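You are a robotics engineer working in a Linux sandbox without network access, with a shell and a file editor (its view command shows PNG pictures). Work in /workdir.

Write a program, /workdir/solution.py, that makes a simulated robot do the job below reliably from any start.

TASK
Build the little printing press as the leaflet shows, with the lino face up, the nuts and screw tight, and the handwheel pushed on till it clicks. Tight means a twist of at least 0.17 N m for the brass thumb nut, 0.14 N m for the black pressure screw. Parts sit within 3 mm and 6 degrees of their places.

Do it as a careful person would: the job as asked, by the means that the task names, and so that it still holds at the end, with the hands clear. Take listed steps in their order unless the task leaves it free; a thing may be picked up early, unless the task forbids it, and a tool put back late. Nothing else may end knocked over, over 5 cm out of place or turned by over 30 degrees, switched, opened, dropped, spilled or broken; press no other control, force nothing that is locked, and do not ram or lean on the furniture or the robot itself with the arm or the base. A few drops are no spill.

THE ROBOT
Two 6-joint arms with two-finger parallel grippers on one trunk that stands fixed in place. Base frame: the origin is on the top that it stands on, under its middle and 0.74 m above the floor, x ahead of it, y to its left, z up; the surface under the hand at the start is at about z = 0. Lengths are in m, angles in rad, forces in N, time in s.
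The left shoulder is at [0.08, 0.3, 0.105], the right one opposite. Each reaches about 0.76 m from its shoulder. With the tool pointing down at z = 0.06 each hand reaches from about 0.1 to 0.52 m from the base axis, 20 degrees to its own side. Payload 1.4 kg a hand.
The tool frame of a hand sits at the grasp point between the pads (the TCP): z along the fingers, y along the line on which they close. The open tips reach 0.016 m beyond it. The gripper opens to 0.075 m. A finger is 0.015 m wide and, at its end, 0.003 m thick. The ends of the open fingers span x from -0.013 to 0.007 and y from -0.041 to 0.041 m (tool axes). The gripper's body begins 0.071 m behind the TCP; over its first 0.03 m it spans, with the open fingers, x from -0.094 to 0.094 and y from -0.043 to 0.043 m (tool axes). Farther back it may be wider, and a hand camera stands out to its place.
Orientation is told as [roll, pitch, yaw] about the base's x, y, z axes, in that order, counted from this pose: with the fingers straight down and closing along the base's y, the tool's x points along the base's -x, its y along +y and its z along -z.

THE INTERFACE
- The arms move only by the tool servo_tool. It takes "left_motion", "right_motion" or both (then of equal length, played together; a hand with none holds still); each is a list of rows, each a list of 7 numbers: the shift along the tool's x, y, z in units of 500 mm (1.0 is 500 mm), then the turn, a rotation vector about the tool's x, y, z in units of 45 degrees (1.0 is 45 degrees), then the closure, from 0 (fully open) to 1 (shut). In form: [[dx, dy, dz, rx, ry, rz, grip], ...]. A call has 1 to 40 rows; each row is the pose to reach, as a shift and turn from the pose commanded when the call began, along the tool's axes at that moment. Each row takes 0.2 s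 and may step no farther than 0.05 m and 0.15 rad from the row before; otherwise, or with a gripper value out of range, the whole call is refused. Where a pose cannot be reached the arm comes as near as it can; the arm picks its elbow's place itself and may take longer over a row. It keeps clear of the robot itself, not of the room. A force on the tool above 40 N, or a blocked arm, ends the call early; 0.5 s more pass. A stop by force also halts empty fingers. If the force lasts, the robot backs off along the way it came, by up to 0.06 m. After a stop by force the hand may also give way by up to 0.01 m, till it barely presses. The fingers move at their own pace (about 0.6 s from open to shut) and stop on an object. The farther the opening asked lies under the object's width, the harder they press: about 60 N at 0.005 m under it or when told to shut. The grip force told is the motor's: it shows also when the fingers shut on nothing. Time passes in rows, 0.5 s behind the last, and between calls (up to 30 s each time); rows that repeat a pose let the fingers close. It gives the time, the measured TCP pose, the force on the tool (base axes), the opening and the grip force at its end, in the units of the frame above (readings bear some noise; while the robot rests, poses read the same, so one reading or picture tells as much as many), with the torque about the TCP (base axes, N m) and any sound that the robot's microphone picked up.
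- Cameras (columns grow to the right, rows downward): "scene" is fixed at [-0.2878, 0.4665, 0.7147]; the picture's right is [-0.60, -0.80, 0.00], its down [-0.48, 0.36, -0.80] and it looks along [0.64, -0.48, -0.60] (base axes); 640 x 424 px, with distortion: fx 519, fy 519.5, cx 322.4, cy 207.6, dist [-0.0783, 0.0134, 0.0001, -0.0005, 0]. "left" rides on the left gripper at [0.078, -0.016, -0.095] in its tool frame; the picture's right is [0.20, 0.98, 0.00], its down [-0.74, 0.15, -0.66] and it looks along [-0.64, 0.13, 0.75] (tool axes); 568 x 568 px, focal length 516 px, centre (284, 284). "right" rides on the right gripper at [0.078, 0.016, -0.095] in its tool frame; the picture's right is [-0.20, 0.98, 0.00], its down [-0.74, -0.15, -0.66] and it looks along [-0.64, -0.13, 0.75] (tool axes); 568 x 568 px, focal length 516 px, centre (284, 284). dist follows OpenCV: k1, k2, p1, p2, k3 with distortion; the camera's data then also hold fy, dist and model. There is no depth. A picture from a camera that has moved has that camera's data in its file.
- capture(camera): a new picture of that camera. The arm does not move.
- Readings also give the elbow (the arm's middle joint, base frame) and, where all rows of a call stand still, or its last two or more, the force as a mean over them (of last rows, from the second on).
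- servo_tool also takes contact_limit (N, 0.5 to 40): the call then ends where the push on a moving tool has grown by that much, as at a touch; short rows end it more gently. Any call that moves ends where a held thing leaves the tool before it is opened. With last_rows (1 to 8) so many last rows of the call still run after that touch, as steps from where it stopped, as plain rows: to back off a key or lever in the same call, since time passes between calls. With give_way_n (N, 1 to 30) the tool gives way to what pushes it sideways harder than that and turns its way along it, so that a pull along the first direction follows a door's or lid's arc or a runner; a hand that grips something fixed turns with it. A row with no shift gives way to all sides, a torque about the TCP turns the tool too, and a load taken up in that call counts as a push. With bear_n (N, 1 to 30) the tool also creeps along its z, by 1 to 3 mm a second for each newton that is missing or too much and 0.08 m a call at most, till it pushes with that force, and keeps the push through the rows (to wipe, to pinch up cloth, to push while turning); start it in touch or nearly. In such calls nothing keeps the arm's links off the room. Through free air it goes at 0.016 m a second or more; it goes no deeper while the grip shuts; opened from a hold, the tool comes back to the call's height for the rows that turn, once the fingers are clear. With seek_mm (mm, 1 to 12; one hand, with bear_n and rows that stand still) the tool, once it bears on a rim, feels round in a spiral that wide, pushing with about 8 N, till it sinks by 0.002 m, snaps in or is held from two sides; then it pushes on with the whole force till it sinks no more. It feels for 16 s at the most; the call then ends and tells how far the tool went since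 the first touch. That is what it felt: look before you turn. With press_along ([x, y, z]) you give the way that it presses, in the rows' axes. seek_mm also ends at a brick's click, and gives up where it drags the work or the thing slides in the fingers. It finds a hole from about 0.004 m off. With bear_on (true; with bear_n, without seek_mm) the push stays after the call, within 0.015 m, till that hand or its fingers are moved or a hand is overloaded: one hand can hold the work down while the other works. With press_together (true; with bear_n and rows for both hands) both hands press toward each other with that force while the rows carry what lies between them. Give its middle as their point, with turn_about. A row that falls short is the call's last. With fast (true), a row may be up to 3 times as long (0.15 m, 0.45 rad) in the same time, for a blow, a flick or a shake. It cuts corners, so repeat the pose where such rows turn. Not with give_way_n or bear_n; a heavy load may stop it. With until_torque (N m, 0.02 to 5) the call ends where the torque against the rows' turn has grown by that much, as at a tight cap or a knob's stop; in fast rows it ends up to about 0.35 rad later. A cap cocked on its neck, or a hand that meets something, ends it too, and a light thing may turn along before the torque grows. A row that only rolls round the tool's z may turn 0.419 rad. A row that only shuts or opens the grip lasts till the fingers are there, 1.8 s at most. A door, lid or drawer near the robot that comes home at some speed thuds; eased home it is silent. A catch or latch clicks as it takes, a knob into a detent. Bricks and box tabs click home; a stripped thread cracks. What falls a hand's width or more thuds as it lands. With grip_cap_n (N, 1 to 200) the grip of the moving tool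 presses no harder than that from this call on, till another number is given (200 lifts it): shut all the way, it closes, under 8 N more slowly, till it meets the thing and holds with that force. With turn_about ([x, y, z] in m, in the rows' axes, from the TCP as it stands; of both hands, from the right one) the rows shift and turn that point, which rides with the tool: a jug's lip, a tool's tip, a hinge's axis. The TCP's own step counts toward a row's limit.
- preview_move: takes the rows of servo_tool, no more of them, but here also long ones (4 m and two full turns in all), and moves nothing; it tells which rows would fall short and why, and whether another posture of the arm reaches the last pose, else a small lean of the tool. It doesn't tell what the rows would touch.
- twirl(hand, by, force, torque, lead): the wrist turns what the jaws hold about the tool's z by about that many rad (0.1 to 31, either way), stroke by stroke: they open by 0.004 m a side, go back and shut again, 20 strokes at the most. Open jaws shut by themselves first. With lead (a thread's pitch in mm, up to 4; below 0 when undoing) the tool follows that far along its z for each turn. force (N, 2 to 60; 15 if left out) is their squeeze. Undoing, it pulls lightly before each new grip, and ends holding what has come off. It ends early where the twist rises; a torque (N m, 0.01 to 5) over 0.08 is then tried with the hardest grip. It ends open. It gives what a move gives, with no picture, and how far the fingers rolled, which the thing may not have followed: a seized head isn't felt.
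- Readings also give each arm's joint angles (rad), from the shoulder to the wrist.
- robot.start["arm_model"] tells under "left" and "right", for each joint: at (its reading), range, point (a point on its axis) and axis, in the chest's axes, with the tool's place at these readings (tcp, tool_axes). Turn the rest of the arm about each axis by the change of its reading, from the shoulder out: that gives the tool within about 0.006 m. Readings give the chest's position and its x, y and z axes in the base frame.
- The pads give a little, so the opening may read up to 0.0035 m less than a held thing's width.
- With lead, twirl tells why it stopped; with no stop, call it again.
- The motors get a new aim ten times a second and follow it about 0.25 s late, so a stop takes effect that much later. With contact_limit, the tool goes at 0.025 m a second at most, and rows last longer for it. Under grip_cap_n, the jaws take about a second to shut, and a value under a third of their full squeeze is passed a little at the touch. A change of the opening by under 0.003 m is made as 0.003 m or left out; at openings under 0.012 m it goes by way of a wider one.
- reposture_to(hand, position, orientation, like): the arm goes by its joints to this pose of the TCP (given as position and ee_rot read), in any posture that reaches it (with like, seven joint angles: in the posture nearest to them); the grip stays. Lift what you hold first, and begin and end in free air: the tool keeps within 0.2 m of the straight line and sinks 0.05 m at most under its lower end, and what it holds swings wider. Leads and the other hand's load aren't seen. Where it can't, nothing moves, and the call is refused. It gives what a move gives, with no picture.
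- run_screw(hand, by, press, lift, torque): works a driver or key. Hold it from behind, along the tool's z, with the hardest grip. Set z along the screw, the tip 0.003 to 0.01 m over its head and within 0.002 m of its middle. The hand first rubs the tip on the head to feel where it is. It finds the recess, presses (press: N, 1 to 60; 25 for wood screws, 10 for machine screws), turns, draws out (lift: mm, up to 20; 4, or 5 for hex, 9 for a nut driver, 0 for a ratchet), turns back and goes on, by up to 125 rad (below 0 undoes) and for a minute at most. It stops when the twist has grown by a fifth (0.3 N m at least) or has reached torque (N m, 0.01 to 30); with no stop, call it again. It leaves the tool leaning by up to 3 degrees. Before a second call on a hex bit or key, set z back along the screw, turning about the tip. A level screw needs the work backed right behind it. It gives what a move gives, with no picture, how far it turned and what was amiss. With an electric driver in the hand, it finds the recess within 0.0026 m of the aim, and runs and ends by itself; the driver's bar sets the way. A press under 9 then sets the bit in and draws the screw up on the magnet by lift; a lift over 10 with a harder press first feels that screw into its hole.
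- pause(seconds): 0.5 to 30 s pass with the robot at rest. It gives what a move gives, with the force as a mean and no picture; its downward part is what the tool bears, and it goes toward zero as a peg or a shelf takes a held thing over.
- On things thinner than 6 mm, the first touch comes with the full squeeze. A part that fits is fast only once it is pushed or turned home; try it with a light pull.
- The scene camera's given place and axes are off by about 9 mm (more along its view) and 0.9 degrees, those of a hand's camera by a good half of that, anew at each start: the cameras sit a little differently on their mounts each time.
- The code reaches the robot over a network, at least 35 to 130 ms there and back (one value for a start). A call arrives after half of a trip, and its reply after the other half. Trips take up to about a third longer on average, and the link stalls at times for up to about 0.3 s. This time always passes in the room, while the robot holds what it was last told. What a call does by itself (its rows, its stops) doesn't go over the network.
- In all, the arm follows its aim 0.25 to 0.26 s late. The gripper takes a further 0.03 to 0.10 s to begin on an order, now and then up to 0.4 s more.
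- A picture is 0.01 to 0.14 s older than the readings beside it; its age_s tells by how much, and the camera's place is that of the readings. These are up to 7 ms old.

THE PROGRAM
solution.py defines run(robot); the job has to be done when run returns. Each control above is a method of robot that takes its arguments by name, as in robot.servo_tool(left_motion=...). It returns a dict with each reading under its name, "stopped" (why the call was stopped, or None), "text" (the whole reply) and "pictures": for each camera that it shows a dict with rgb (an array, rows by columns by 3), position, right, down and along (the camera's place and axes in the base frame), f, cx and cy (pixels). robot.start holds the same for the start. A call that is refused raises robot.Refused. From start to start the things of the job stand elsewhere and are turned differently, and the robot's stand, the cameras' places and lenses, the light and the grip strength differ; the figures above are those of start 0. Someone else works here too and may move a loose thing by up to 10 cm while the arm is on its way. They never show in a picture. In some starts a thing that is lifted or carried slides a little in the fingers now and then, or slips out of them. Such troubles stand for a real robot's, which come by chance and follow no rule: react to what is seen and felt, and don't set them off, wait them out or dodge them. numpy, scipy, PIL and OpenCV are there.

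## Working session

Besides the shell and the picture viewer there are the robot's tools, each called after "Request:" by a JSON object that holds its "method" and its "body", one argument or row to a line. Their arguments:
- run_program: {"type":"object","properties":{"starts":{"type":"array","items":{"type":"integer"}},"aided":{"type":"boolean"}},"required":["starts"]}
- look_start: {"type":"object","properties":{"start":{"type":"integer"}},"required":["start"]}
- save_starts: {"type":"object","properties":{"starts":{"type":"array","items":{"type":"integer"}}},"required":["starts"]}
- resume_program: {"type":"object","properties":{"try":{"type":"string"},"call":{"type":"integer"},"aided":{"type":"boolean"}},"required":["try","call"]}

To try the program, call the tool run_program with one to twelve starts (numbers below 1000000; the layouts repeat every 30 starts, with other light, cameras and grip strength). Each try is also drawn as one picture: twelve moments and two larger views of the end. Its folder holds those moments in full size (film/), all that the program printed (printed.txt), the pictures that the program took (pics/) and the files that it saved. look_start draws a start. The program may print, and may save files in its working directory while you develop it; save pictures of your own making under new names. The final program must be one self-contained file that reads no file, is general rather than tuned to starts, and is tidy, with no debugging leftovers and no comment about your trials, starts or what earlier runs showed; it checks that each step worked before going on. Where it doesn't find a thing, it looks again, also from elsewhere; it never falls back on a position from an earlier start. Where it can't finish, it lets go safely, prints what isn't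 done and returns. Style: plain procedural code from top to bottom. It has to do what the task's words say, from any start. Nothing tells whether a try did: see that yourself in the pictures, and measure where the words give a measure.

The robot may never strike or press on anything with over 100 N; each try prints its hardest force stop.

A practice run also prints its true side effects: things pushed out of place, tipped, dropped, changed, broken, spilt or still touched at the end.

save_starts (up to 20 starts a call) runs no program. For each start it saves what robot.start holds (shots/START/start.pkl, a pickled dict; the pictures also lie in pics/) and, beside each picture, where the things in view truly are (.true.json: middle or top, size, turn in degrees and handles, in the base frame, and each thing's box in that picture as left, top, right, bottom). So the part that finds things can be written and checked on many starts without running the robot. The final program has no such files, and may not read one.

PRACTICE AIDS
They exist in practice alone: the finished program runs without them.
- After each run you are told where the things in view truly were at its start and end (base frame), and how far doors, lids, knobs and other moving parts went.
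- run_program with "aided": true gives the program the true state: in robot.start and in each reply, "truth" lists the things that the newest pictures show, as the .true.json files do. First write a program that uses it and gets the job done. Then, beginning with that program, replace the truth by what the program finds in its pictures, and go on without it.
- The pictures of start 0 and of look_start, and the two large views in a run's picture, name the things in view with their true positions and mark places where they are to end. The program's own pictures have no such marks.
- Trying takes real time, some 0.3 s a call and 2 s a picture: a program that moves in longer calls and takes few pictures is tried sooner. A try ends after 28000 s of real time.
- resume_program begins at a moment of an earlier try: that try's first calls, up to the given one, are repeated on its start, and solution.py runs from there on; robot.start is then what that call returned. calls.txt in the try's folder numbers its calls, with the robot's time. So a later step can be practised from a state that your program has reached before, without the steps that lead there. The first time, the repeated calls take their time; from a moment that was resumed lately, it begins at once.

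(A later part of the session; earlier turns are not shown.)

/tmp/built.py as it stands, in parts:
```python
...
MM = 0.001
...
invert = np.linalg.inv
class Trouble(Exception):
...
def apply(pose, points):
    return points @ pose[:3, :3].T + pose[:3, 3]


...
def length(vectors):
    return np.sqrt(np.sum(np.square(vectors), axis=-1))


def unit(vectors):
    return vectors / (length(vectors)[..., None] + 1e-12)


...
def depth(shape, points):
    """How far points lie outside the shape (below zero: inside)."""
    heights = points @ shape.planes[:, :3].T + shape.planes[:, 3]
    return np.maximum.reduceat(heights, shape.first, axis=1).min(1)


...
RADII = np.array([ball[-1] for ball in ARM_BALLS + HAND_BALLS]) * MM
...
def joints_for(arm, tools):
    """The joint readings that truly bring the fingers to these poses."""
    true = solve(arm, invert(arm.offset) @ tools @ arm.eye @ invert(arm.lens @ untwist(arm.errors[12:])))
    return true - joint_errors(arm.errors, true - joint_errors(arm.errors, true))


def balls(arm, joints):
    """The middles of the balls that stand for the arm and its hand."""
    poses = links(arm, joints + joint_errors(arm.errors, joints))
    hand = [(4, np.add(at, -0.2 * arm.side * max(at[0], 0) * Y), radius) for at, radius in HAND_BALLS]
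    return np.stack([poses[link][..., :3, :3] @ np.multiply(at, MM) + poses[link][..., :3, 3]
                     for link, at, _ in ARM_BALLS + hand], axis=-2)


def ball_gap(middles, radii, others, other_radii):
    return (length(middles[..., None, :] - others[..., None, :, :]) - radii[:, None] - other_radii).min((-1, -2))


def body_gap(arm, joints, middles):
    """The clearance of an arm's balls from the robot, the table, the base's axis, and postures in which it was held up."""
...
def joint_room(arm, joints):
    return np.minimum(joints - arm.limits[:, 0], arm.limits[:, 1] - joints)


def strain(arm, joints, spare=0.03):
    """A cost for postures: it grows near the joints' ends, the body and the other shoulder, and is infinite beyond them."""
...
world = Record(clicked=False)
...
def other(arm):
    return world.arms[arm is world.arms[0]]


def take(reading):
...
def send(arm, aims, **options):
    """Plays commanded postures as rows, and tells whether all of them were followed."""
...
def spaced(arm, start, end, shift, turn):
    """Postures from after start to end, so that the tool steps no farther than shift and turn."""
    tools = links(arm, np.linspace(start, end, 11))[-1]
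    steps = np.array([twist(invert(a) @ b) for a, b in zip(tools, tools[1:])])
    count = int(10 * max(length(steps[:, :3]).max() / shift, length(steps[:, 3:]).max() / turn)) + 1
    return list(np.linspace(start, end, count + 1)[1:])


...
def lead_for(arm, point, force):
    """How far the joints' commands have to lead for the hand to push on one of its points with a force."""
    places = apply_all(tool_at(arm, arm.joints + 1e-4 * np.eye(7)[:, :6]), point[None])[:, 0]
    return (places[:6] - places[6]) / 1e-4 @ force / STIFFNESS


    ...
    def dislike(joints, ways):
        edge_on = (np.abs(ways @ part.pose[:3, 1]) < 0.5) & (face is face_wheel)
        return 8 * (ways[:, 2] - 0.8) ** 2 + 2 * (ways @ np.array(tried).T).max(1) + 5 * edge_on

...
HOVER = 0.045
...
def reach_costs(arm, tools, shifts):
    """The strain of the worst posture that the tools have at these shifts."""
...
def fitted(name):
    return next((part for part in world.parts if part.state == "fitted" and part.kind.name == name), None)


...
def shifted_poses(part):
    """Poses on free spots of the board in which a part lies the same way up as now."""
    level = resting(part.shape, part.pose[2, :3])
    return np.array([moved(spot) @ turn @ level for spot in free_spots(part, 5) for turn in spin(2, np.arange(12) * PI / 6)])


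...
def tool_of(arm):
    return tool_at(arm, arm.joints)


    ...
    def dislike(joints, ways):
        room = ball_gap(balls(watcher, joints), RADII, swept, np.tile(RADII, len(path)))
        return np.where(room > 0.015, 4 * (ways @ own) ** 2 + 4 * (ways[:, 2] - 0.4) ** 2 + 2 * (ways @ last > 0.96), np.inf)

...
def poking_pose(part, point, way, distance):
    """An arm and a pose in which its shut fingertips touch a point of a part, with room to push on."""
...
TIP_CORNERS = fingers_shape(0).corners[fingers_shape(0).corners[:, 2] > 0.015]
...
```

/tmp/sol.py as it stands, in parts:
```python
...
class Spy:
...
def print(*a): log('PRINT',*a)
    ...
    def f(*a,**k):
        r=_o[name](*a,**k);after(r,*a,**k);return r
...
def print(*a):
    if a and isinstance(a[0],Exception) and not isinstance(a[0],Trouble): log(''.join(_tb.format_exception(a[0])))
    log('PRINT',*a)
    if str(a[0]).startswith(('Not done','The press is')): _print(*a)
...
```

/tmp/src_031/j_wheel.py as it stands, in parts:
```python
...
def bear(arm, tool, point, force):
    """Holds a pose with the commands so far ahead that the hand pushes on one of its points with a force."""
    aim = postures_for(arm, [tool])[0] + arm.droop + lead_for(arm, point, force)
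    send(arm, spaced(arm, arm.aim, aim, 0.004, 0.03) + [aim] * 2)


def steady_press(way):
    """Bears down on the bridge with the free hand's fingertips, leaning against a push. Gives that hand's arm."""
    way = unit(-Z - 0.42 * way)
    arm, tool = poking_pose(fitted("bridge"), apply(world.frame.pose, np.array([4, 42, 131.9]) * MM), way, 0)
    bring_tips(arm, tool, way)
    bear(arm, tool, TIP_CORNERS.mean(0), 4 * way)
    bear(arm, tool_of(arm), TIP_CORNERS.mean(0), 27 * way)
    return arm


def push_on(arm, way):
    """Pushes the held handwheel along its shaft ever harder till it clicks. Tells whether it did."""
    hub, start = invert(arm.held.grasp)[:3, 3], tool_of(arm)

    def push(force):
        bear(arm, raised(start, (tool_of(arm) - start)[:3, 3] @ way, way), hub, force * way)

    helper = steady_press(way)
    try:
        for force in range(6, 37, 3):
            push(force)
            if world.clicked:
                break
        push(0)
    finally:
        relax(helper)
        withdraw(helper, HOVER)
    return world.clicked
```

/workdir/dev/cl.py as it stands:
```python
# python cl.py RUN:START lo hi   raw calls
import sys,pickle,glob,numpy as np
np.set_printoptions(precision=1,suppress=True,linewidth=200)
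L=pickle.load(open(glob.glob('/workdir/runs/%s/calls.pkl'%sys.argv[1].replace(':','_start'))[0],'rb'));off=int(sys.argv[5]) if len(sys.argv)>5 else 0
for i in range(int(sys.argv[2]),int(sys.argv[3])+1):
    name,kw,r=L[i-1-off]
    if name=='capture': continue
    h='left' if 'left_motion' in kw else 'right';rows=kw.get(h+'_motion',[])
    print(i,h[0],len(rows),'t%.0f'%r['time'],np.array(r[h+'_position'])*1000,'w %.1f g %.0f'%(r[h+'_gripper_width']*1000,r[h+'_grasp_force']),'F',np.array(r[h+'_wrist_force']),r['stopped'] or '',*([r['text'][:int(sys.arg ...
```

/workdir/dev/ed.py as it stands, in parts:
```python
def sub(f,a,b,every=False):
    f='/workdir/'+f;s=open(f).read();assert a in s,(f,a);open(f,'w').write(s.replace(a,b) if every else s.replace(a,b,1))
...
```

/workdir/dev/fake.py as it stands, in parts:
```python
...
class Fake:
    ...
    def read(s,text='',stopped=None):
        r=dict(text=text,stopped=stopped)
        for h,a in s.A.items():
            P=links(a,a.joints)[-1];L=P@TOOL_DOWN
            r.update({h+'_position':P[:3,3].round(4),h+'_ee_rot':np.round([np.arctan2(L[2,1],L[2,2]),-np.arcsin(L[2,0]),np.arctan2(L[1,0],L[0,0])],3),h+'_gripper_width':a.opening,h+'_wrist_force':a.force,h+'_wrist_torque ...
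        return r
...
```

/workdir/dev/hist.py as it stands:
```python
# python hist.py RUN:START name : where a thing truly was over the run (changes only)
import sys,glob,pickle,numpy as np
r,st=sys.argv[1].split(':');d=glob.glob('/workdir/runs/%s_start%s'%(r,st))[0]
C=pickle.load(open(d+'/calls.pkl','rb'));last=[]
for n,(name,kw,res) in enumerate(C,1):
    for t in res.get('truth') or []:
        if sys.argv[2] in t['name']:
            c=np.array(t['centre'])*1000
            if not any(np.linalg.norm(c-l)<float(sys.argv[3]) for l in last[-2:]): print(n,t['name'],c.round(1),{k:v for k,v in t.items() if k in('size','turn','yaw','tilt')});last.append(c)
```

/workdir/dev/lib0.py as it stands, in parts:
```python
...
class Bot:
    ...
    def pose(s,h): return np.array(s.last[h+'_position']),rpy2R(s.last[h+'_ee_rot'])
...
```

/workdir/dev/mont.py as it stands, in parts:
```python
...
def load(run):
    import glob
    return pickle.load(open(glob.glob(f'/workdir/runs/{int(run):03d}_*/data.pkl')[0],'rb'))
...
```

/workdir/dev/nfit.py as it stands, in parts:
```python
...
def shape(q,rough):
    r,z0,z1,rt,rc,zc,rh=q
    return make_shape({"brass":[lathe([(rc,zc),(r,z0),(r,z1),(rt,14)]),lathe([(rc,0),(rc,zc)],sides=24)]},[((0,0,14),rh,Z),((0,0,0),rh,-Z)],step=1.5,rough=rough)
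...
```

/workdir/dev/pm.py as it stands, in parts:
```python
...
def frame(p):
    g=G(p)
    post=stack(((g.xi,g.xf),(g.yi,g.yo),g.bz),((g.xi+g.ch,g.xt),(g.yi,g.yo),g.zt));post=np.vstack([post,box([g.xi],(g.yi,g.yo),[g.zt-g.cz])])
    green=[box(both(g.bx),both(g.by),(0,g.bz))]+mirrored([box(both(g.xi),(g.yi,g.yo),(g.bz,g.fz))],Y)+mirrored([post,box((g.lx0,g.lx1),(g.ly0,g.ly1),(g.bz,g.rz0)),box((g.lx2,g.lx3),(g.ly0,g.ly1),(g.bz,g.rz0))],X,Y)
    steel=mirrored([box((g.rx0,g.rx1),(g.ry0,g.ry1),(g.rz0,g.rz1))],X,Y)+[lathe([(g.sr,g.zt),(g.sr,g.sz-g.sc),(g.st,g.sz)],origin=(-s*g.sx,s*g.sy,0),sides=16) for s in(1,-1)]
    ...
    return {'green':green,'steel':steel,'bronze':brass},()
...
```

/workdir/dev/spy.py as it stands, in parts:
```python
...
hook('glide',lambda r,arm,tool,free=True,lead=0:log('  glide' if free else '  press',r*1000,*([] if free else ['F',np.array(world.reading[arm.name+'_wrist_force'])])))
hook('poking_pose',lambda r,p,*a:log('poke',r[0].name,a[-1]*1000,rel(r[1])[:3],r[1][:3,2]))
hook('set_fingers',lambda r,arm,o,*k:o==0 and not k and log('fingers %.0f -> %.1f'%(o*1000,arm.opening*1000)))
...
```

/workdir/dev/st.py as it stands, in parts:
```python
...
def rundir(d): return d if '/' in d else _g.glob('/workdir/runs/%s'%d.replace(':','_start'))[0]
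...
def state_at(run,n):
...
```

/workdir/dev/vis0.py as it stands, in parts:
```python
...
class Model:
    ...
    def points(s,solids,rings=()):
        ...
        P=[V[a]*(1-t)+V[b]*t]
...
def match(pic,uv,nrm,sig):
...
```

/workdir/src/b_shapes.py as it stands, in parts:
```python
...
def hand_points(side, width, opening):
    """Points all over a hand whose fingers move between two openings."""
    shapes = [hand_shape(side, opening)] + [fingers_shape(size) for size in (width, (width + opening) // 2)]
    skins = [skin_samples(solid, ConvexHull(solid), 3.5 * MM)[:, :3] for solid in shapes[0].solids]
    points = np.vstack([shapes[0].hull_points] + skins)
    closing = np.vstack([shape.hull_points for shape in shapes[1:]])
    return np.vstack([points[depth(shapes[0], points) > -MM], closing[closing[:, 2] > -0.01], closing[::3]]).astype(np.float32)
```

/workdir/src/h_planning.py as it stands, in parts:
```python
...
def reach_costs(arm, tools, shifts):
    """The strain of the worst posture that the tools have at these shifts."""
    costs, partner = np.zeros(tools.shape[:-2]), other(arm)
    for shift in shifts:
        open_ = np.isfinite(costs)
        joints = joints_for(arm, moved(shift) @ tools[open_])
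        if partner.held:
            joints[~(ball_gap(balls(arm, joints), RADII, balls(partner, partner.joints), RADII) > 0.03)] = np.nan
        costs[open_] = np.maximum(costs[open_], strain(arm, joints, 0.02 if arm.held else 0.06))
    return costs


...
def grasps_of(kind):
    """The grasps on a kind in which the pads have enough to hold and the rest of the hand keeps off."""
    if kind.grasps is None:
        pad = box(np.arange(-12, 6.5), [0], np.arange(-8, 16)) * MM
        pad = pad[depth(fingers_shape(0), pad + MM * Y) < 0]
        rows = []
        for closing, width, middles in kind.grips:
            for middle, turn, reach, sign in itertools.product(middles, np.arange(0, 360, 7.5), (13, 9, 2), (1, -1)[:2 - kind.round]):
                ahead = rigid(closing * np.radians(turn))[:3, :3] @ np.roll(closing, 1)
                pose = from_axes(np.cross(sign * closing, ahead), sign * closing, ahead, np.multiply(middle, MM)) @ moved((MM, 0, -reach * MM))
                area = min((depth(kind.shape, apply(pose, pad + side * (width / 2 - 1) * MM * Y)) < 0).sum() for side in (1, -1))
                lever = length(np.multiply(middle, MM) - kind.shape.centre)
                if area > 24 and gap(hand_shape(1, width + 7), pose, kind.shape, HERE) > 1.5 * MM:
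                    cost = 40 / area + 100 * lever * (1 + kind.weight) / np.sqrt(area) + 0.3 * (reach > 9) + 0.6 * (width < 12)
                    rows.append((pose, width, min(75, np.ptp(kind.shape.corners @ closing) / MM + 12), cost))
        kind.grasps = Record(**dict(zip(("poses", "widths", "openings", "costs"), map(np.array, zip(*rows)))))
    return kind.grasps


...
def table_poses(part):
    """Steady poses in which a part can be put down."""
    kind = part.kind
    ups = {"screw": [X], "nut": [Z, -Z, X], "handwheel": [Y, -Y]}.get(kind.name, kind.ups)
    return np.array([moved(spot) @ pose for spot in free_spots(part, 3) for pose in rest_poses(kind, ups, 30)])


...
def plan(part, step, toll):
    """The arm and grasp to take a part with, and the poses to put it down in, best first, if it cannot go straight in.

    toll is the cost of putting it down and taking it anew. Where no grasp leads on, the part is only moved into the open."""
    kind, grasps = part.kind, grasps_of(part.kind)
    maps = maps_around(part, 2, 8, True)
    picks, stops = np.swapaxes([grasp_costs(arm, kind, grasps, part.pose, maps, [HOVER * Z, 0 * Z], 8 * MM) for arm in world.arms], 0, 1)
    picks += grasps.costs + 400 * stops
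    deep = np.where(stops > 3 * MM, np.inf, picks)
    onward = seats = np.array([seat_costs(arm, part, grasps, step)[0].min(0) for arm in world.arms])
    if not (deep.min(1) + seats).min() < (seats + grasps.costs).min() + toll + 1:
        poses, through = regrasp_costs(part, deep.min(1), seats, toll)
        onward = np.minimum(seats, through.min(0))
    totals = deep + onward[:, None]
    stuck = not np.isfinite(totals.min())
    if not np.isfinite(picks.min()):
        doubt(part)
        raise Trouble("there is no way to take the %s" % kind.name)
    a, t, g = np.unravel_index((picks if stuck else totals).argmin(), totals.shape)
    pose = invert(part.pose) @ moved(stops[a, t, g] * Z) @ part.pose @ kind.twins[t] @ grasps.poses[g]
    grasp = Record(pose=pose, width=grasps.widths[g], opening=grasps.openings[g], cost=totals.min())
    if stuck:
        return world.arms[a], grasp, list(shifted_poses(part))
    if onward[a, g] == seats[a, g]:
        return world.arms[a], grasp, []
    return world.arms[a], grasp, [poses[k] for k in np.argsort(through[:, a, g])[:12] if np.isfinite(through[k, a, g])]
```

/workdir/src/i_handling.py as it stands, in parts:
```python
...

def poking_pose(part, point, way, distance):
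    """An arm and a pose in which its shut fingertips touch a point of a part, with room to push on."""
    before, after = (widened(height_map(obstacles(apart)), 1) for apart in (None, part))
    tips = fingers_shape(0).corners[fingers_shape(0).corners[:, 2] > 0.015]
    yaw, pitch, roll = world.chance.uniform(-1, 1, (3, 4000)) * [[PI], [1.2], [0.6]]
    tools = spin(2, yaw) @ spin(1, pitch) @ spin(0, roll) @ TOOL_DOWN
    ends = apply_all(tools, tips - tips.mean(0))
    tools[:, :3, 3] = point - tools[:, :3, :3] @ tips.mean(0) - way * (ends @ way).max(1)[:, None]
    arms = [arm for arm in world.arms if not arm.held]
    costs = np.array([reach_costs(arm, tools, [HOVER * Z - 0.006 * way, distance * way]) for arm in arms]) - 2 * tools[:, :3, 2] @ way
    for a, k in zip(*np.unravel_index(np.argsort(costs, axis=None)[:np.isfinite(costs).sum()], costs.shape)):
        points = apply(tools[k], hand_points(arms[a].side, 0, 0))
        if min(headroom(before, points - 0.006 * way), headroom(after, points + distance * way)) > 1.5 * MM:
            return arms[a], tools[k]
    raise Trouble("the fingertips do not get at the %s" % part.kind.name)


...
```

```bash
cd /workdir/dev; export OMP_NUM_THREADS=1 OPENBLAS_NUM_THREADS=1; python cl.py 031:68 1108 1138 | cut -c1-150;python cl.py 031:68 1150 1168 | cut -c1-150; python cl.py 031:68 1200 1222 | cut -c1-150; python hist.py 031:68 wheel 1 | tail -18
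```

```text
1108 r 17 t2926 [ 381.4 -157.3   52.4] w 54.9 g 52 F [ 2.7 -0.9 -0.4] 
1109 r 16 t2930 [ 381.5 -156.8   54.1] w 54.9 g 52 F [-0.2 -2.4 -1. ] 
1110 r 17 t2934 [ 381.3 -154.8   52.6] w 54.9 g 52 F [ 1.  -1.7 -0.2] 
1111 r 18 t2938 [ 380.9 -148.2   52. ] w 54.9 g 52 F [ 2.  -0.6  0.3] 
1112 l 3 t2941 [264.  -79.5 122.9] w 0.0 g 36 F [-1.4  2.   1.1] 
1113 l 5 t2943 [381.8 -26.8 206.9] w 0.0 g 36 F [-5.4  4.3 -4.7] 
1115 l 19 t2948 [381.  -25.1 173.8] w 0.0 g 36 F [ 1.7 -1.6 -0.5] 
1117 l 17 t2953 [381.9 -25.6 159.1] w 0.0 g 36 F [ 1.4 -1.   0.2] 
1119 l 8 t2956 [379.4 -26.5 156.1] w 0.0 g 36 F [ 3.1 -1.8  5.6] 
1120 l 24 t2962 [377.3 -28.  147.8] w 0.0 g 36 F [ 0.3  7.6 20.9] 
1121 l 2 t2963 [377.3 -28.  147.8] w 0.0 g 36 F [ 0.7  8.1 20.5] 
1122 r 8 t2965 [ 380.9 -146.9   52.5] w 54.9 g 52 F [-2.3 -6.2 -1.2] 
1123 r 6 t2967 [ 381.7 -145.7   52.8] w 54.9 g 53 F [ 1.6 -8.5 -1.8] 
1124 r 6 t2968 [ 381.6 -144.4   53. ] w 54.9 g 52 F [  2.2 -10.7  -0.4] 
1125 r 6 t2970 [ 381.7 -143.6   53.1] w 54.9 g 52 F [  2.1 -13.8  -1.6] 
1126 r 6 t2972 [ 381.7 -143.3   53.1] w 54.9 g 52 F [  0.2 -14.9  -1.7] 
1127 r 24 t2972 [ 381.7 -143.2   53.2] w 54.9 g 52 F [  0.  -15.   -1.7] 
1128 r 24 t2973 [ 381.7 -143.2   53.2] w 54.9 g 52 F [  0.7 -15.3  -0.9] 
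1129 r 24 t2974 [ 381.7 -143.2   53.2] w 54.9 g 52 F [  0.3 -14.7  -1.2] 
1130 r 24 t2975 [ 381.7 -143.1   53.2] w 54.9 g 52 F [ -0.6 -15.7  -1.5] 
1131 r 24 t2976 [ 381.7 -143.1   53.2] w 54.9 g 52 F [ -0.4 -15.6  -1.8] 
1132 r 24 t2976 [ 381.7 -143.1   53.2] w 54.9 g 52 F [ -0.6 -15.1  -1.2] 
1133 r 3 t2978 [ 381.4 -142.7   53.1] w 54.9 g 52 F [ -1.8 -16.   -1.9] 
1134 l 6 t2979 [379.6 -26.4 156.1] w 0.0 g 36 F [-3.1  3.8 -0.5] 
1135 l 5 t2981 [379.6 -25.2 204.5] w 0.0 g 36 F [-5.9  4.3 -5.1] 
1136 r 18 t2985 [ 381.5 -144.5   52.1] w 54.9 g 52 F [ 0.7 -9.1 -2.4] 
1137 l 3 t2988 [379.8 -25.2 205. ] w 75.0 g 0 F [ 0.3 -1.2  0.3] 
1138 l 10 t2991 [ 297.7 -106.3  117.7] w 75.0 g 0 F [ 2.2 -3.6  1.4] 
1151 l 8 t3026 [380.6 -23.5 155.9] w 0.0 g 40 F [ 1.9 -0.2  7.7] 
1152 l 24 t3031 [378.7 -24.8 148.2] w 0.0 g 40 F [-1.2  8.5 21.3] 
1153 r 9 t3034 [ 381.5 -141.7   54.5] w 54.9 g 52 F [  0.2 -10.8  -4.9] 
1154 r 6 t3034 [ 381.5 -141.5   54.6] w 54.9 g 52 F [  0.8 -12.5  -4.7] 
1155 r 15 t3035 [ 381.5 -141.5   54.6] w 54.9 g 52 F [  1.4 -11.2  -4.9] 
1156 r 18 t3036 [ 381.5 -141.5   54.6] w 54.9 g 52 F [  1.3 -10.4  -5.2] 
1157 r 21 t3037 [ 381.5 -141.5   54.6] w 54.9 g 52 F [  1.3 -10.8  -4.7] 
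1158 r 24 t3038 [ 381.5 -141.5   54.6] w 54.9 g 52 F [  0.9 -10.7  -5.5] 
1159 r 24 t3039 [ 381.5 -141.5   54.6] w 54.9 g 52 F [  0.8 -11.   -4.5] 
1160 r 24 t3039 [ 381.5 -141.4   54.6] w 54.9 g 52 F [  1.5 -10.9  -4.1] 
1161 r 24 t3040 [ 381.5 -141.4   54.6] w 54.9 g 52 F [  0.3 -11.1  -4.8] 
1162 r 24 t3041 [ 381.5 -141.4   54.6] w 54.9 g 52 F [  2.3 -10.5  -4.1] 
1163 r 24 t3042 [ 381.5 -141.4   54.7] w 54.9 g 52 F [  0.8 -11.2  -4.8] 
1164 r 3 t3043 [ 381.7 -141.3   54.5] w 54.9 g 52 F [  3.4 -10.7  -2.7] 
1165 l 5 t3045 [381.  -23.3 156.1] w 0.0 g 40 F [-2.4  2.7  0.8] 
1166 l 5 t3046 [381.1 -22.  203.3] w 0.0 g 40 F [-4.9  3.5 -4.6] 
1167 r 17 t3050 [ 380.9 -143.6   53.6] w 54.9 g 52 F [ 1.5 -5.  -4.2] 
1168 l 3 t3053 [381.3 -22.  203.8] w 75.0 g 0 F [ 0.2 -0.3  0.1] 
1200 l 8 t3123 [379.5 -23.9 155.4] w 0.0 g 36 F [0.1 1.6 4.7] 
1201 l 24 t3128 [377.3 -25.6 147.2] w 0.0 g 36 F [ 0.9  8.6 20.5] 
1202 l 3 t3130 [376.7 -25.3 146. ] w 0.0 g 36 F [ 1.   8.4 21.2] 
1203 r 8 t3132 [ 381.6 -143.2   52.1] w 54.9 g 52 F [-0.7 -4.7 -1. ] 
1204 r 6 t3134 [ 381.8 -142.    52.3] w 54.9 g 52 F [-0.8 -8.8 -1.5] 
1205 r 6 t3135 [ 381.9 -140.9   52.4] w 54.9 g 52 F [ -2.7 -11.8  -1.7] 
1206 r 6 t3137 [ 382.1 -139.7   52.9] w 54.9 g 52 F [  0.5 -14.3  -1.9] 
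1207 r 6 t3138 [ 382.1 -139.5   52.9] w 54.9 g 52 F [ -0.9 -14.4  -1.2] 
1208 r 24 t3139 [ 382.1 -139.5   52.9] w 54.9 g 52 F [ -1.  -14.8  -2.9] 
1209 r 24 t3140 [ 382.1 -139.5   52.9] w 54.9 g 52 F [ -0.6 -15.1  -1.2] 
1210 r 24 t3141 [ 382.1 -139.5   52.9] w 54.9 g 52 F [ -2.2 -14.6  -1.3] 
1211 r 24 t3142 [ 382.1 -139.4   52.9] w 54.9 g 52 F [ -1.2 -14.6  -2.1] 
1212 r 24 t3142 [ 382.1 -139.4   52.9] w 54.9 g 52 F [ -1.9 -14.6  -2.1] 
1213 r 24 t3143 [ 382.1 -139.4   52.9] w 54.9 g 52 F [ -0.9 -14.4  -2.4] 
1214 r 3 t3144 [ 382.2 -139.2   52.6] w 54.9 g 52 F [  0.2 -15.9  -1.4] 
1215 l 6 t3146 [379.7 -24.1 155.8] w 0.0 g 36 F [1.6 0.7 2.6] 
1216 l 5 t3148 [379.3 -22.1 201.8] w 0.0 g 36 F [-3.8  3.8 -3.7] 
1217 r 1 t3149 [ 381.2 -138.3   52.7] w 54.9 g 52 F [ -1.1 -15.   -2.8] 
1218 r 3 t3150 [ 380.4 -124.    58.1] w 62.8 g 0 F [ -0.1 -10.4  -0.5] 
1219 r 6 t3152 [ 378.6 -131.7   71.4] w 62.7 g 0 F [ 0.3 -0.6  1.8] 
1220 l 19 t3157 [239.5 408.7 200. ] w 0.0 g 36 F [3.3 1.2 2.6] 
1221 r 3 t3158 [ 378.1 -132.2   72.1] w 74.7 g 0 F [ 1.1 -1.2 -0.3] 
1222 r 24 t3165 [311.9 -51.  207.9] w 74.7 g 0 F [-1.7 -1.8 -1.5] 
1138 red handwheel [ 382. -148.   42.] {'size': [0.056, 0.056, 0.014], 'yaw': 170.0, 'tilt': 94}
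1141 red handwheel [ 382. -149.   43.] {'size': [0.056, 0.056, 0.014], 'yaw': 173.0, 'tilt': 93}
1142 red handwheel [ 381. -149.   43.] {'size': [0.056, 0.056, 0.014], 'yaw': 175.0, 'tilt': 92}
1143 red handwheel [ 381. -148.   44.] {'size': [0.056, 0.056, 0.014], 'yaw': -180.0, 'tilt': 90}
1151 red handwheel [ 381. -147.   44.] {'size': [0.056, 0.056, 0.014], 'yaw': -179.0, 'tilt': 90}
1175 red handwheel [ 380. -148.   45.] {'size': [0.056, 0.056, 0.014], 'yaw': 172.0, 'tilt': 93}
1178 red handwheel [ 381. -149.   45.] {'size': [0.056, 0.056, 0.014], 'yaw': 172.0, 'tilt': 93}
1181 red handwheel [ 381. -157.   55.] {'size': [0.056, 0.056, 0.014], 'yaw': 172.0, 'tilt': 92}
1184 red handwheel [ 382. -159.   47.] {'size': [0.056, 0.056, 0.014], 'yaw': 177.0, 'tilt': 91}
1187 red handwheel [ 382. -161.   41.] {'size': [0.056, 0.056, 0.014], 'yaw': 179.0, 'tilt': 90}
1190 red handwheel [ 381. -161.   40.] {'size': [0.056, 0.056, 0.014], 'yaw': 179.0, 'tilt': 90}
1191 red handwheel [ 382. -152.   42.] {'size': [0.056, 0.056, 0.014], 'yaw': 177.0, 'tilt': 91}
1192 red handwheel [ 382. -147.   42.] {'size': [0.056, 0.056, 0.014], 'yaw': -180.0, 'tilt': 90}
1204 red handwheel [ 381. -147.   42.] {'size': [0.056, 0.056, 0.014], 'yaw': -180.0, 'tilt': 90}
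1205 red handwheel [ 381. -146.   42.] {'size': [0.056, 0.056, 0.014], 'yaw': -180.0, 'tilt': 90}
1206 red handwheel [ 381. -146.   43.] {'size': [0.056, 0.056, 0.014], 'yaw': -180.0, 'tilt': 90}
1215 red handwheel [ 380. -145.   42.] {'size': [0.056, 0.056, 0.014], 'yaw': -180.0, 'tilt': 90}
1222 red handwheel [ 381. -145.   42.] {'size': [0.056, 0.056, 0.014], 'yaw': -180.0, 'tilt': 90}
```

```bash
cd /workdir/dev; export OMP_NUM_THREADS=1 OPENBLAS_NUM_THREADS=1; python - <<'E'
import pickle,glob,numpy as np,collections,re
C=pickle.load(open('/workdir/runs/031_start68/calls.pkl','rb'))
for n in (1125,1126,1127,1133,1154,1155,1217):
    name,kw,r=C[n-1];print(n,name,np.round(kw.get('right_motion')[-1],3),r['stopped'],[l for l in r['text'].split('\n') if not re.match(r'(left|right|time|chest)',l)],r['right_joint angles'])
for d in sorted(glob.glob('/workdir/runs/031_start*')):
    C=pickle.load(open(d+'/calls.pkl','rb'));c=collections.Counter()
    for n,(name,kw,r) in enumerate(C,1):
        t=r.get('text','')
        if 'out of reach' in t or 'would meet' in t: c[(n//50*50,re.sub(r'[\d.]+','#',[l for l in t.split('\n') if 'out of reach' in l or 'would meet' in l][0])[-60:])]+=1
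    print(d[-2:],dict(c))
E
```

```text
1125 servo_tool [ 0.027 -0.002 -0.001  0.002  0.061 -0.022  1.   ] None [] [0.209, 0.398, 0.0, 1.709, 1.15, 1.297, 1.773]
1126 servo_tool [ 0.025 -0.002 -0.001  0.004  0.06  -0.023  1.   ] None [] [0.209, 0.398, 0.0, 1.707, 1.148, 1.297, 1.773]
1127 servo_tool [ 0.164 -0.019 -0.037  0.016  0.408 -0.144  1.   ] None [] [0.209, 0.398, 0.0, 1.707, 1.15, 1.297, 1.773]
1133 servo_tool [-0.001 -0.001  0.002  0.007 -0.013  0.006  1.   ] None [] [0.211, 0.398, 0.0, 1.707, 1.15, 1.297, 1.775]
1154 servo_tool [ 0.027 -0.002 -0.002  0.001  0.059 -0.02   1.   ] None [] [0.209, 0.443, 0.0, 1.646, 1.218, 1.285, 1.766]
1155 servo_tool [ 0.094 -0.009 -0.014  0.007  0.228 -0.075  1.   ] None [] [0.209, 0.443, 0.0, 1.646, 1.218, 1.285, 1.765]
1217 servo_tool [ 0.003 -0.001 -0.002 -0.002  0.01  -0.002  1.   ] None [] [0.213, 0.415, 0.0, 1.695, 1.161, 1.272, 1.778]
60 {}
61 {}
62 {}
63 {}
67 {}
68 {(1100, '#: the arm would meet the other arm; short by # m and # rad)'): 7, (1150, '#: the arm would meet the other arm; short by # m and # rad)'): 10, (1200, '#: the arm would meet the other arm; short by # m and # rad)'): 7}
69 {}
78 {}
83 {(950, "the arm would meet the robot's body; short by # m and # rad)"): 1}
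85 {}
```

```bash
cd /workdir/dev; export OMP_NUM_THREADS=1 OPENBLAS_NUM_THREADS=1; python - <<'E'
import pickle,glob,numpy as np,collections,re
C=pickle.load(open('/workdir/runs/031_start68/calls.pkl','rb'))
for n in (1126,1127,1128,1132,1154,1155,1207,1208):
    name,kw,r=C[n-1];print(n,len(kw['right_motion']),np.round(kw.get('right_motion')[0],3),r['text'].split('\n')[0][:250],[l for l in r['text'].split('\n')[1:] if 'meet' in l])
print(C[1126][2]['text'])
for d in sorted(glob.glob('/workdir/runs/0[23]*_start*')):
    try: C=pickle.load(open(d+'/calls.pkl','rb'))
    except Exception: continue
    for n,(name,kw,r) in enumerate(C,1):
        if 'heard: snap' in r.get('text','') and abs(r['right_gripper_width']-0.055)<0.003: print(d[-11:],n,np.round(C[n-2][2]['right_wrist_force'],0),np.round(r['right_wrist_force'],0),np.round(r['left_wrist_force'],0),np.round(r['right_position'],2))
E
```

```text
1126 6 [ 0.006 -0.    -0.     0.001  0.015 -0.006  1.   ] time: 2971.5 ['right hand out of reach, approached as far as the arm can: row 3 (row 3: the arm would meet the other arm; short by 0.006 m and 0.017 rad)']
1127 24 [ 0.008 -0.    -0.001 -0.     0.019 -0.006  1.   ] time: 2972.3 ['right hand out of reach, approached as far as the arm can: row 1 (row 1: the arm would meet the other arm; short by 0.004 m and 0.017 rad)']
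1128 24 [ 0.008 -0.    -0.001 -0.     0.019 -0.006  1.   ] time: 2973.2 ['right hand out of reach, approached as far as the arm can: row 1 (row 1: the arm would meet the other arm; short by 0.004 m and 0.017 rad)']
1132 24 [ 0.008 -0.    -0.001 -0.001  0.019 -0.006  1.   ] time: 2976.4 ['right hand out of reach, approached as far as the arm can: row 1 (row 1: the arm would meet the other arm; short by 0.004 m and 0.017 rad)']
1154 6 [ 0.007 -0.    -0.     0.     0.015 -0.005  1.   ] time: 3034.5 ['right hand out of reach, approached as far as the arm can: row 2 (row 2: the arm would meet the other arm; short by 0.005 m and 0.017 rad)']
1155 15 [ 0.007 -0.    -0.001 -0.     0.018 -0.005  1.   ] time: 3035.3 ['right hand out of reach, approached as far as the arm can: row 1 (row 1: the arm would meet the other arm; short by 0.004 m and 0.017 rad)']
1207 6 [ 0.006 -0.001 -0.     0.001  0.015 -0.006  1.   ] time: 3138.2 ['right hand out of reach, approached as far as the arm can: row 2 (row 2: the arm would meet the other arm; short by 0.005 m and 0.017 rad)']
1208 24 [ 0.008 -0.    -0.001 -0.     0.018 -0.006  1.   ] time: 3139.0 ['right hand out of reach, approached as far as the arm can: row 1 (row 1: the arm would meet the other arm; short by 0.004 m and 0.017 rad)']
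time: 2972.3
left_position: [0.3772, -0.028, 0.1478]
left_ee_rot: [-0.175, -0.607, -0.826]
left_wrist_force: [0.1, 9.2, 21.5]
left_wrist_torque: [0.06, -0.2, 0.02]
left_gripper_width: 0.0
left_grasp_force: 36.6
left_joint angles: [0.726, 0.339, 0.0, 1.412, 0.799, 1.34, -0.084]
left_elbow: [0.141, 0.2279, 0.3541]
right_position: [0.3817, -0.1432, 0.0532]
right_ee_rot: [-0.171, 0.244, -1.601]
right_wrist_force: [0.0, -15.0, -1.7]
right_wrist_torque: [-0.14, -0.11, 0.02]
right_gripper_width: 0.0549
right_grasp_force: 51.7
right_joint angles: [0.209, 0.398, 0.0, 1.707, 1.15, 1.297, 1.773]
right_elbow: [0.1799, -0.2748, 0.3479]
right hand out of reach, approached as far as the arm can: row 1 (row 1: the arm would meet the other arm; short by 0.004 m and 0.017 rad)
right joints allow a turn about the tool's z of: [0.175, 0.0]
chest position: [-0.0001, 0.0001, 0.105]
chest axes: [[1.0, 0.0, 0.0003], [0.0, 1.0, 0.0], [-0.0003, 0.0, 1.0]]
/024_start7 45 [  1. -16.  -0.] [  1. -18.  -0.] [ 0.  8. 22.] [ 0.33 -0.1   0.05]
/025_start7 44 [ -3. -15.  -2.] [ -1. -18.  -2.] [ 2.  9. 22.] [ 0.33 -0.1   0.05]
027_start20 1412 [ -2. -14.  -2.] [ -0. -17.  -1.] [ 0.  8. 23.] [ 0.38 -0.2   0.05]
030_start34 1307 [  1. -15.   0.] [ -2. -18.  -2.] [ 2. 10. 22.] [ 0.33 -0.1   0.04]
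030_start35 1066 [ -2. -16.  -3.] [ -2. -17.  -1.] [ 2.  8. 22.] [ 0.38 -0.19  0.06]
030_start46 1043 [ -1. -16.  -1.] [ -3. -18.  -2.] [-2. 10. 22.] [ 0.38 -0.1   0.04]
030_start47 997 [ -0. -16.   0.] [ -0. -25.  -5.] [-1.  3.  3.] [ 0.37 -0.04  0.06]
030_start48 1302 [  1. -16.  -2.] [  1. -25.  -3.] [1. 0. 2.] [ 0.37 -0.05  0.04]
030_start49 1154 [ -1. -14.  -1.] [ -1. -19.  -2.] [ 0.  8. 23.] [ 0.38 -0.1   0.05]
030_start51 1175 [ -2. -14.  -2.] [  2. -17.  -2.] [-1. 10. 22.] [ 0.38 -0.14  0.04]
030_start52 1007 [ -1. -16.  -2.] [  2. -16.  -1.] [ 0.  8. 22.] [ 0.33 -0.15  0.04]
031_start60 1207 [ -0. -16.  -2.] [ -2. -18.  -1.] [-0.  8. 21.] [ 0.38 -0.2   0.05]
031_start61 1026 [  0. -14.  -1.] [ -2. -18.  -2.] [-0. 10. 23.] [ 0.33 -0.1   0.06]
031_start62 1049 [ -2. -15.  -0.] [ -1. -17.  -1.] [ 2.  9. 23.] [ 0.38 -0.1   0.05]
031_start63 1125 [ -2. -14.  -2.] [ -2. -17.  -2.] [-0.  8. 22.] [ 0.38 -0.14  0.05]
031_start67 1073 [  0. -16.  -1.] [  0. -17.  -1.] [ 1.  8. 22.] [ 0.33 -0.1   0.06]
031_start68 1215 [  0. -16.  -1.] [  0. -15.  -1.] [2. 1. 3.] [ 0.38 -0.14  0.05]
031_start69 1155 [ -1. -16.  -1.] [ -1. -19.  -1.] [-1.  9. 19.] [ 0.32 -0.05  0.06]
031_start78 1023 [  1. -16.   0.] [ -5. -18.  -2.] [ 1.  9. 22.] [ 0.38 -0.06  0.05]
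031_start83 1013 [ -3. -18.  -1.] [ -3. -17.  -2.] [-1.  9. 21.] [ 0.38 -0.01  0.05]
```

```bash
cd /workdir/dev; export OMP_NUM_THREADS=1 OPENBLAS_NUM_THREADS=1; cat st.py; cat > w3.py <<'E'
from ds import *
for run,n,m in (('031:68',1125,1118),('031:68',1154,1149),('031:68',1207,1199),('031:60',1207,0),('031:61',1026,0),('031:62',1049,0),('031:63',1125,0),('031:67',1073,0),('031:69',1155,0),('031:78',1023,0),('031:83',1013,0)):
    fs=[int(f[-8:-4]) for f in sorted(glob.glob(rundir(run)+'/v/*.pkl'))];m=max(f for f in fs if f<n)
    state_at(run,m);C=pickle.load(open(rundir(run)+'/calls.pkl','rb'));L,R=world.arms;take(C[n-1][2])
    way=world.frame.pose[:3,1];hub=invert(R.held.grasp)[:3,3];hw=unit(-Z-0.42*way)
    Lc=L.joints+lead_for(L,TIP_CORNERS.mean(0),27*hw);o=[]
    for F in (0,15,21,27,36):
        Rc=R.joints+lead_for(R,hub,F*way)
        o.append('%d: %.0f %.0f'%(F,*[1000*ball_gap(balls(R,Rc),RADII,balls(L,q),RADII) for q in (L.joints,Lc)]))
    d=length(balls(R,Rc)[:,None]-balls(L,Lc)[None])-RADII[:,None]-RADII
    print(run,n,*o,np.unravel_index(d.argmin(),d.shape),tool_of(L)[:3,2].round(1),tool_of(L)[:3,0].round(1),tool_of(R)[:3,0].round(1),sep=' | ')
E
python w3.py
```

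```text
# offline: load the program with a saved state.  from st import *; v=state_at(dir,n)
import sys,os; sys.path.insert(0,'/workdir/dev')
from dv import *
import glob as _g
_src=''.join(open(f).read() for f in sorted(_g.glob('/workdir/src/*.py')))
open('/tmp/built.py','w').write(_src);exec(compile(_src,'/tmp/built.py','exec'),globals())
def rundir(d): return d if '/' in d else _g.glob('/workdir/runs/%s'%d.replace(':','_start'))[0]
def load_state(d):
    world.kinds,world.chance=getattr(world,'kinds',None) or make_kinds(),np.random.default_rng(0)
    if not hasattr(world,'_sh'): world._sh=frame_shape(),board_shape(),surroundings_shape()
    world.fixtures=[make_thing(s,d['frame']) for s in world._sh];world.frame=world.fixtures[0]
    world.unseen,world.margin,world.failures,world.looker=d['unseen'],d['margin'],d['failures'],None;world.mistakes=[]
    world.parts=[Record(**p|dict(kind=world.kinds[p['kind']],shape=world.kinds[p['kind']].shape)) for p in d['parts']]
    world.arms=[Record(**a|dict(held=None if a['held'] is None else world.parts[a['held']])) for a in d['arms']]
    map_ground()
def state_at(run,n):
    r=rundir(run);d=pickle.load(open(f'{r}/v/{n:04d}.pkl','rb'));load_state(d);arm=[a for a in world.arms if a.name==d['arm']][0]
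    rgb=cv2.imread(f'{r}/v/{n:04d}.png')[...,::-1]
    v=add_screens(make_view(dict(rgb=rgb,f=arm.sample.f,cx=arm.sample.centre[0]+.5,cy=arm.sample.centre[1]+.5),camera_at(arm,arm.joints)),arm,arm.joints)
    v.arm,v.joints,v.white,v.truth,v.n=arm,arm.joints,d['white'],d['truth'],n;return v
def mm(T): return np.r_[twist(T)[:3]*1000,np.degrees(twist(T)[3:])].round(1)
def rel(p): return mm(invert(world.frame.pose)@p)
_ls=load_state
def load_state(d):
    _ls(d)
    for arm in world.arms:
        if not hasattr(arm,'rest'):
            arm.bars=np.zeros((0,6));arm.rest=solve(arm,moved((0.24,0.41*arm.side,0.2))@rigid(0.55*arm.side*Z)@rigid(-0.3*Y)@TOOL_DOWN);arm.neighbour=balls(arm,arm.rest)[:7]*(1-2*Y)
031:68 | 1125 | 0: 30 21 | 15: -6 -16 | 21: -19 -30 | 27: -27 -40 | 36: -27 -54 | (np.int64(20), np.int64(16)) | [ 0.3 -0.5 -0.8] | [-0.6  0.6 -0.6] | [0.1 1.  0.3]
031:68 | 1154 | 0: 30 8 | 15: -13 -17 | 21: -28 -33 | 27: -38 -45 | 36: -36 -54 | (np.int64(21), np.int64(15)) | [ 0.2 -0.5 -0.8] | [-0.4  0.7 -0.6] | [0.1 1.  0.3]
031:68 | 1207 | 0: 29 21 | 15: -9 -6 | 21: -21 -17 | 27: -30 -32 | 36: -29 -49 | (np.int64(21), np.int64(15)) | [ 0.2 -0.5 -0.8] | [-0.1  0.9 -0.5] | [0.1 1.  0.3]
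031:60 | 1207 | 0: 31 25 | 15: -4 -1 | 21: -17 -9 | 27: -26 -20 | 36: -31 -44 | (np.int64(21), np.int64(16)) | [ 0.2 -0.6 -0.8] | [-0.8  0.3 -0.5] | [0.1 1.  0.3]
031:61 | 1026 | 0: 29 -5 | 15: -17 -7 | 21: -31 -25 | 27: -38 -42 | 36: -31 -54 | (np.int64(25), np.int64(12)) | [ 0.2 -0.5 -0.9] | [-0.4  0.8 -0.5] | [0.1 1.  0.3]
031:62 | 1049 | 0: 28 -7 | 15: -20 -20 | 21: -36 -39 | 27: -44 -57 | 36: -35 -63 | (np.int64(18), np.int64(16)) | [ 0.2 -0.5 -0.9] | [-0.4  0.7 -0.5] | [0.1 1.  0.3]
031:63 | 1125 | 0: 44 73 | 15: 41 42 | 21: 39 28 | 27: 26 16 | 36: 3 -8 | (np.int64(22), np.int64(18)) | [ 0.1 -0.4 -0.9] | [-0.8 -0.6  0.2] | [0.  0.9 0.5]
031:67 | 1073 | 0: 35 65 | 15: 30 46 | 21: 29 31 | 27: 18 20 | 36: -7 -0 | (np.int64(21), np.int64(18)) | [ 0.2 -0.4 -0.9] | [-0.7 -0.6  0.2] | [0.1 0.9 0.4]
031:69 | 1155 | 0: 55 13 | 15: 6 -20 | 21: -10 -24 | 27: -18 -47 | 36: -38 -48 | (np.int64(19), np.int64(16)) | [ 0.1 -0.5 -0.9] | [ 0.3  0.8 -0.4] | [ 0.4 -0.7 -0.6]
031:78 | 1023 | 0: 32 23 | 15: -4 -8 | 21: -16 -25 | 27: -23 -42 | 36: -34 -65 | (np.int64(18), np.int64(15)) | [ 0.2 -0.4 -0.9] | [ 0.1  0.9 -0.4] | [0.1 0.9 0.4]
031:83 | 1013 | 0: 69 42 | 15: 17 -16 | 21: -5 -29 | 27: -22 -26 | 36: -25 -37 | (np.int64(17), np.int64(25)) | [ 0.2 -0.3 -0.9] | [-0.6 -0.8  0.2] | [ 0.4 -0.7 -0.6]
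```

```bash
cd /workdir/dev; export OMP_NUM_THREADS=1 OPENBLAS_NUM_THREADS=1; cat ed.py; cat > /tmp/e1.py <<'E'
import sys;sys.path.insert(0,'/workdir/dev')
from ed import *
W='/workdir/src/j_wheel.py'
sub(H,'''    ups = {"screw": [X], "nut": [Z, -Z, X], "handwheel": [Y, -Y]}.get(kind.name, kind.ups)''','''    ups = {"screw": [X], "nut": [Z, -Z, X]}.get(kind.name, kind.ups)''')
sub(H,"return world.arms[a], grasp, list(shifted_poses(part))","return world.arms[a], grasp, list(world.chance.permutation(shifted_poses(part)))")
sub(H,"min(75, np.ptp(kind.shape.corners @ closing) / MM + 12), cost","min(75, width + 12), cost")
sub(H,'''    costs, partner = np.zeros(tools.shape[:-2]), other(arm)
''','''    costs = np.zeros(tools.shape[:-2])
''')
sub(H,'''        if partner.held:
            joints[~(ball_gap(balls(arm, joints), RADII, balls(partner, partner.joints), RADII) > 0.03)] = np.nan
''','')
sub(B,'''    """Points all over a hand whose fingers move between two openings."""''','''    """Points all over a hand whose fingers move between two openings. Away from the tips it is less sure, and drawn wider."""''')
sub(B,'''    return np.vstack([points[depth(shapes[0], points) > -MM], closing[closing[:, 2] > -0.01], closing[::3]]).astype(np.float32)''',
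'''    points = np.vstack([points[depth(shapes[0], points) > -MM], closing[closing[:, 2] > -0.01], closing[::3]])
    points[:, :2] *= 1 + np.clip(-1.5 * points[:, 2:], 0, 0.05)
    return points.astype(np.float32)''')
sub(I,'''def poking_pose(part, point, way, distance):''','''def poking_pose(part, point, way, distance, dislike=lambda arm, tools: 0):''')
sub(I,'''    costs = np.array([reach_costs(arm, tools, [HOVER * Z - 0.006 * way, distance * way]) for arm in arms]) - 2 * tools[:, :3, 2] @ way
''','''    costs = np.array([reach_costs(arm, tools, [HOVER * Z - 0.006 * way, distance * way]) + dislike(arm, tools) for arm in arms])
    costs -= 2 * tools[:, :3, 2] @ way
''')
sub(W,'''    send(arm, spaced(arm, arm.aim, aim, 0.004, 0.03) + [aim] * 2)
''','''    before = arm.aim, arm.droop
    if not send(arm, spaced(arm, arm.aim, aim, 0.004, 0.03) + [aim] * 2) and not world.reading["stopped"]:
        arm.aim, arm.droop = before
''')
sub(W,'''def steady_press(way):
    """Bears down on the bridge with the free hand's fingertips, leaning against a push. Gives that hand's arm."""
    way = unit(-Z - 0.42 * way)
    arm, tool = poking_pose(fitted("bridge"), apply(world.frame.pose, np.array([4, 42, 131.9]) * MM), way, 0)
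''','''def steady_press(pusher, way, lead):
    """Bears down on the bridge with the free hand's fingertips, leaning against a push. Gives that hand's arm.

    The robot keeps the arms' commands apart, so this hand also leaves room for the other one's lead."""
    def crowding(arm, tools):
        middles = balls(arm, joints_for(arm, tools))
        now, later = (ball_gap(middles, RADII, balls(pusher, pusher.joints + ahead), RADII) for ahead in (0, lead))
        return np.where(now > 0.03, -60 * np.minimum(later, 0.025), np.inf)

    way = unit(-Z - 0.42 * way)
    arm, tool = poking_pose(fitted("bridge"), apply(world.frame.pose, np.array([4, 42, 131.9]) * MM), way, 0, crowding)
''')
sub(W,"helper = steady_press(way)","helper = steady_press(arm, way, lead_for(arm, hub, 24 * way))")
E
python /tmp/e1.py; sed -i "s/hook('poking_pose',lambda r,p,\*a:log('poke',r\[0\].name,a\[-1\]\*1000/hook('poking_pose',lambda r,p,*a:log('poke',r[0].name,a[2]*1000/" spy.py; grep -n "poking_pose" spy.py | cut -c1-120
cat > w4.py <<'E'
from ds import *
import time
for run,n in (('031:68',1125),('031:60',1207),('031:61',1026),('031:62',1049),('031:63',1125),('031:67',1073),('031:69',1155),('031:78',1023),('031:83',1013),('030:34',1307),('030:35',1066),('030:47',997),('030:52',1007)):
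    fs=[int(f[-8:-4]) for f in sorted(glob.glob(rundir(run)+'/v/*.pkl'))];m=max(f for f in fs if f<n)
    state_at(run,m);L,R=world.arms;t0=time.time()
    way=world.frame.pose[:3,1];hub=invert(R.held.grasp)[:3,3];hw=unit(-Z-0.42*way);got=[]
    bring_tips=lambda arm,tool,way:got.append(tool);bear=lambda *a:0
    steady_press(R,way,lead_for(R,hub,24*way));L.joints=joints_for(L,got[0])
    Lc=L.joints+lead_for(L,TIP_CORNERS.mean(0),27*hw);o=[]
    for F in (0,15,21,27,36):
        Rc=R.joints+lead_for(R,hub,F*way)
        o.append('%d: %.0f %.0f'%(F,*[1000*ball_gap(balls(R,Rc),RADII,balls(L,q),RADII) for q in (L.joints,Lc)]))
    print(run,n,*o,tool_of(L)[:3,2].round(1),tool_of(L)[:3,0].round(1),'%.1f'%strain(L,L.joints[None])[0],joint_room(L,Lc).min().round(2),body_gap(L,Lc,balls(L,Lc)).round(3),'%.1fs'%(time.time()-t0),sep=' | ')
E
python w4.py
```

```text
def sub(f,a,b,every=False):
    f='/workdir/'+f;s=open(f).read();assert a in s,(f,a);open(f,'w').write(s.replace(a,b) if every else s.replace(a,b,1))
def cut(f,a,b,new=''):
    f='/workdir/'+f;s=open(f).read();i=s.index(a);j=s.index(b,i+1) if b else len(s);open(f,'w').write(s[:i]+new+s[j:])
A,B,C,CS,D,E,F,G,H,I,J,Z=['src/'+n+'.py' for n in 'a_geometry b_shapes c_vision c_with_search d_arms e_motion f_looking g_finding h_planning i_handling j_screwing z_run'.split()]
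65:hook('poking_pose',lambda r,p,*a:log('poke',r[0].name,a[2]*1000,rel(r[1])[:3],r[1][:3,2]))Traceback (most recent call last):
  File "/tmp/e1.py", line 23, in <module>
    sub(W,'''    send(arm, spaced(arm, arm.aim, aim, 0.004, 0.03) + [aim] * 2)
    ~~~^^^^^^^^^^^^^^^^^^^^^^^^^^^^^^^^^^^^^^^^^^^^^^^^^^^^^^^^^^^^^^^^^^^^^^^
    ''','''    before = arm.aim, arm.droop
    ^^^^^^^^^^^^^^^^^^^^^^^^^^^^^^^^^^^^^^
        if not send(arm, spaced(arm, arm.aim, aim, 0.004, 0.03) + [aim] * 2) and not world.reading["stopped"]:
        ^^^^^^^^^^^^^^^^^^^^^^^^^^^^^^^^^^^^^^^^^^^^^^^^^^^^^^^^^^^^^^^^^^^^^^^^^^^^^^^^^^^^^^^^^^^^^^^^^^^^^^
            arm.aim, arm.droop = before
            ^^^^^^^^^^^^^^^^^^^^^^^^^^^
    ''')
    ^^^^
  File "/workdir/dev/ed.py", line 2, in sub
    f='/workdir/'+f;s=open(f).read();assert a in s,(f,a);open(f,'w').write(s.replace(a,b) if every else s.replace(a,b,1))
                      ~~~~^^^
FileNotFoundError: [Errno 2] No such file or directory: '/workdir//workdir/src/j_wheel.py'
Traceback (most recent call last):
  File "/workdir/dev/w4.py", line 8, in <module>
    steady_press(R,way,lead_for(R,hub,24*way));L.joints=joints_for(L,got[0])
    ~~~~~~~~~~~~^^^^^^^^^^^^^^^^^^^^^^^^^^^^^^
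TypeError: steady_press() takes 1 positional argument but 3 were given
```

```bash
cd /workdir/dev; export OMP_NUM_THREADS=1 OPENBLAS_NUM_THREADS=1; echo "W,K='src/j_wheel.py','src/k_job.py'" >> ed.py; python - <<'E'
s=open('/tmp/e1.py').read();i=s.index("sub(W,")
exec("from ed import *\n"+s[i:])
E
python w4.py
```

```text
Traceback (most recent call last):
  File "/tmp/built.py", line 909, in send
    take(world.robot.servo_tool(**{arm.name + "_motion": rows}, **options))
         ^^^^^^^^^^^
AttributeError: 'types.SimpleNamespace' object has no attribute 'robot'

During handling of the above exception, another exception occurred:

Traceback (most recent call last):
  File "/workdir/dev/w4.py", line 8, in <module>
    steady_press(R,way,lead_for(R,hub,24*way));L.joints=joints_for(L,got[0])
    ~~~~~~~~~~~~^^^^^^^^^^^^^^^^^^^^^^^^^^^^^^
  File "/tmp/built.py", line 2235, in steady_press
    bring_tips(arm, tool, way)
    ~~~~~~~~~~^^^^^^^^^^^^^^^^
  File "/tmp/built.py", line 2115, in bring_tips
    set_fingers(arm, 0)
    ~~~~~~~~~~~^^^^^^^^
  File "/tmp/built.py", line 997, in set_fingers
    send(arm, [arm.aim] * (3 if squeeze == 200 else 5), grip_cap_n=squeeze)
    ~~~~^^^^^^^^^^^^^^^^^^^^^^^^^^^^^^^^^^^^^^^^^^^^^^^^^^^^^^^^^^^^^^^^^^^
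  File "/tmp/built.py", line 910, in send
    except world.robot.Refused as refusal:
           ^^^^^^^^^^^
AttributeError: 'types.SimpleNamespace' object has no attribute 'robot'
```

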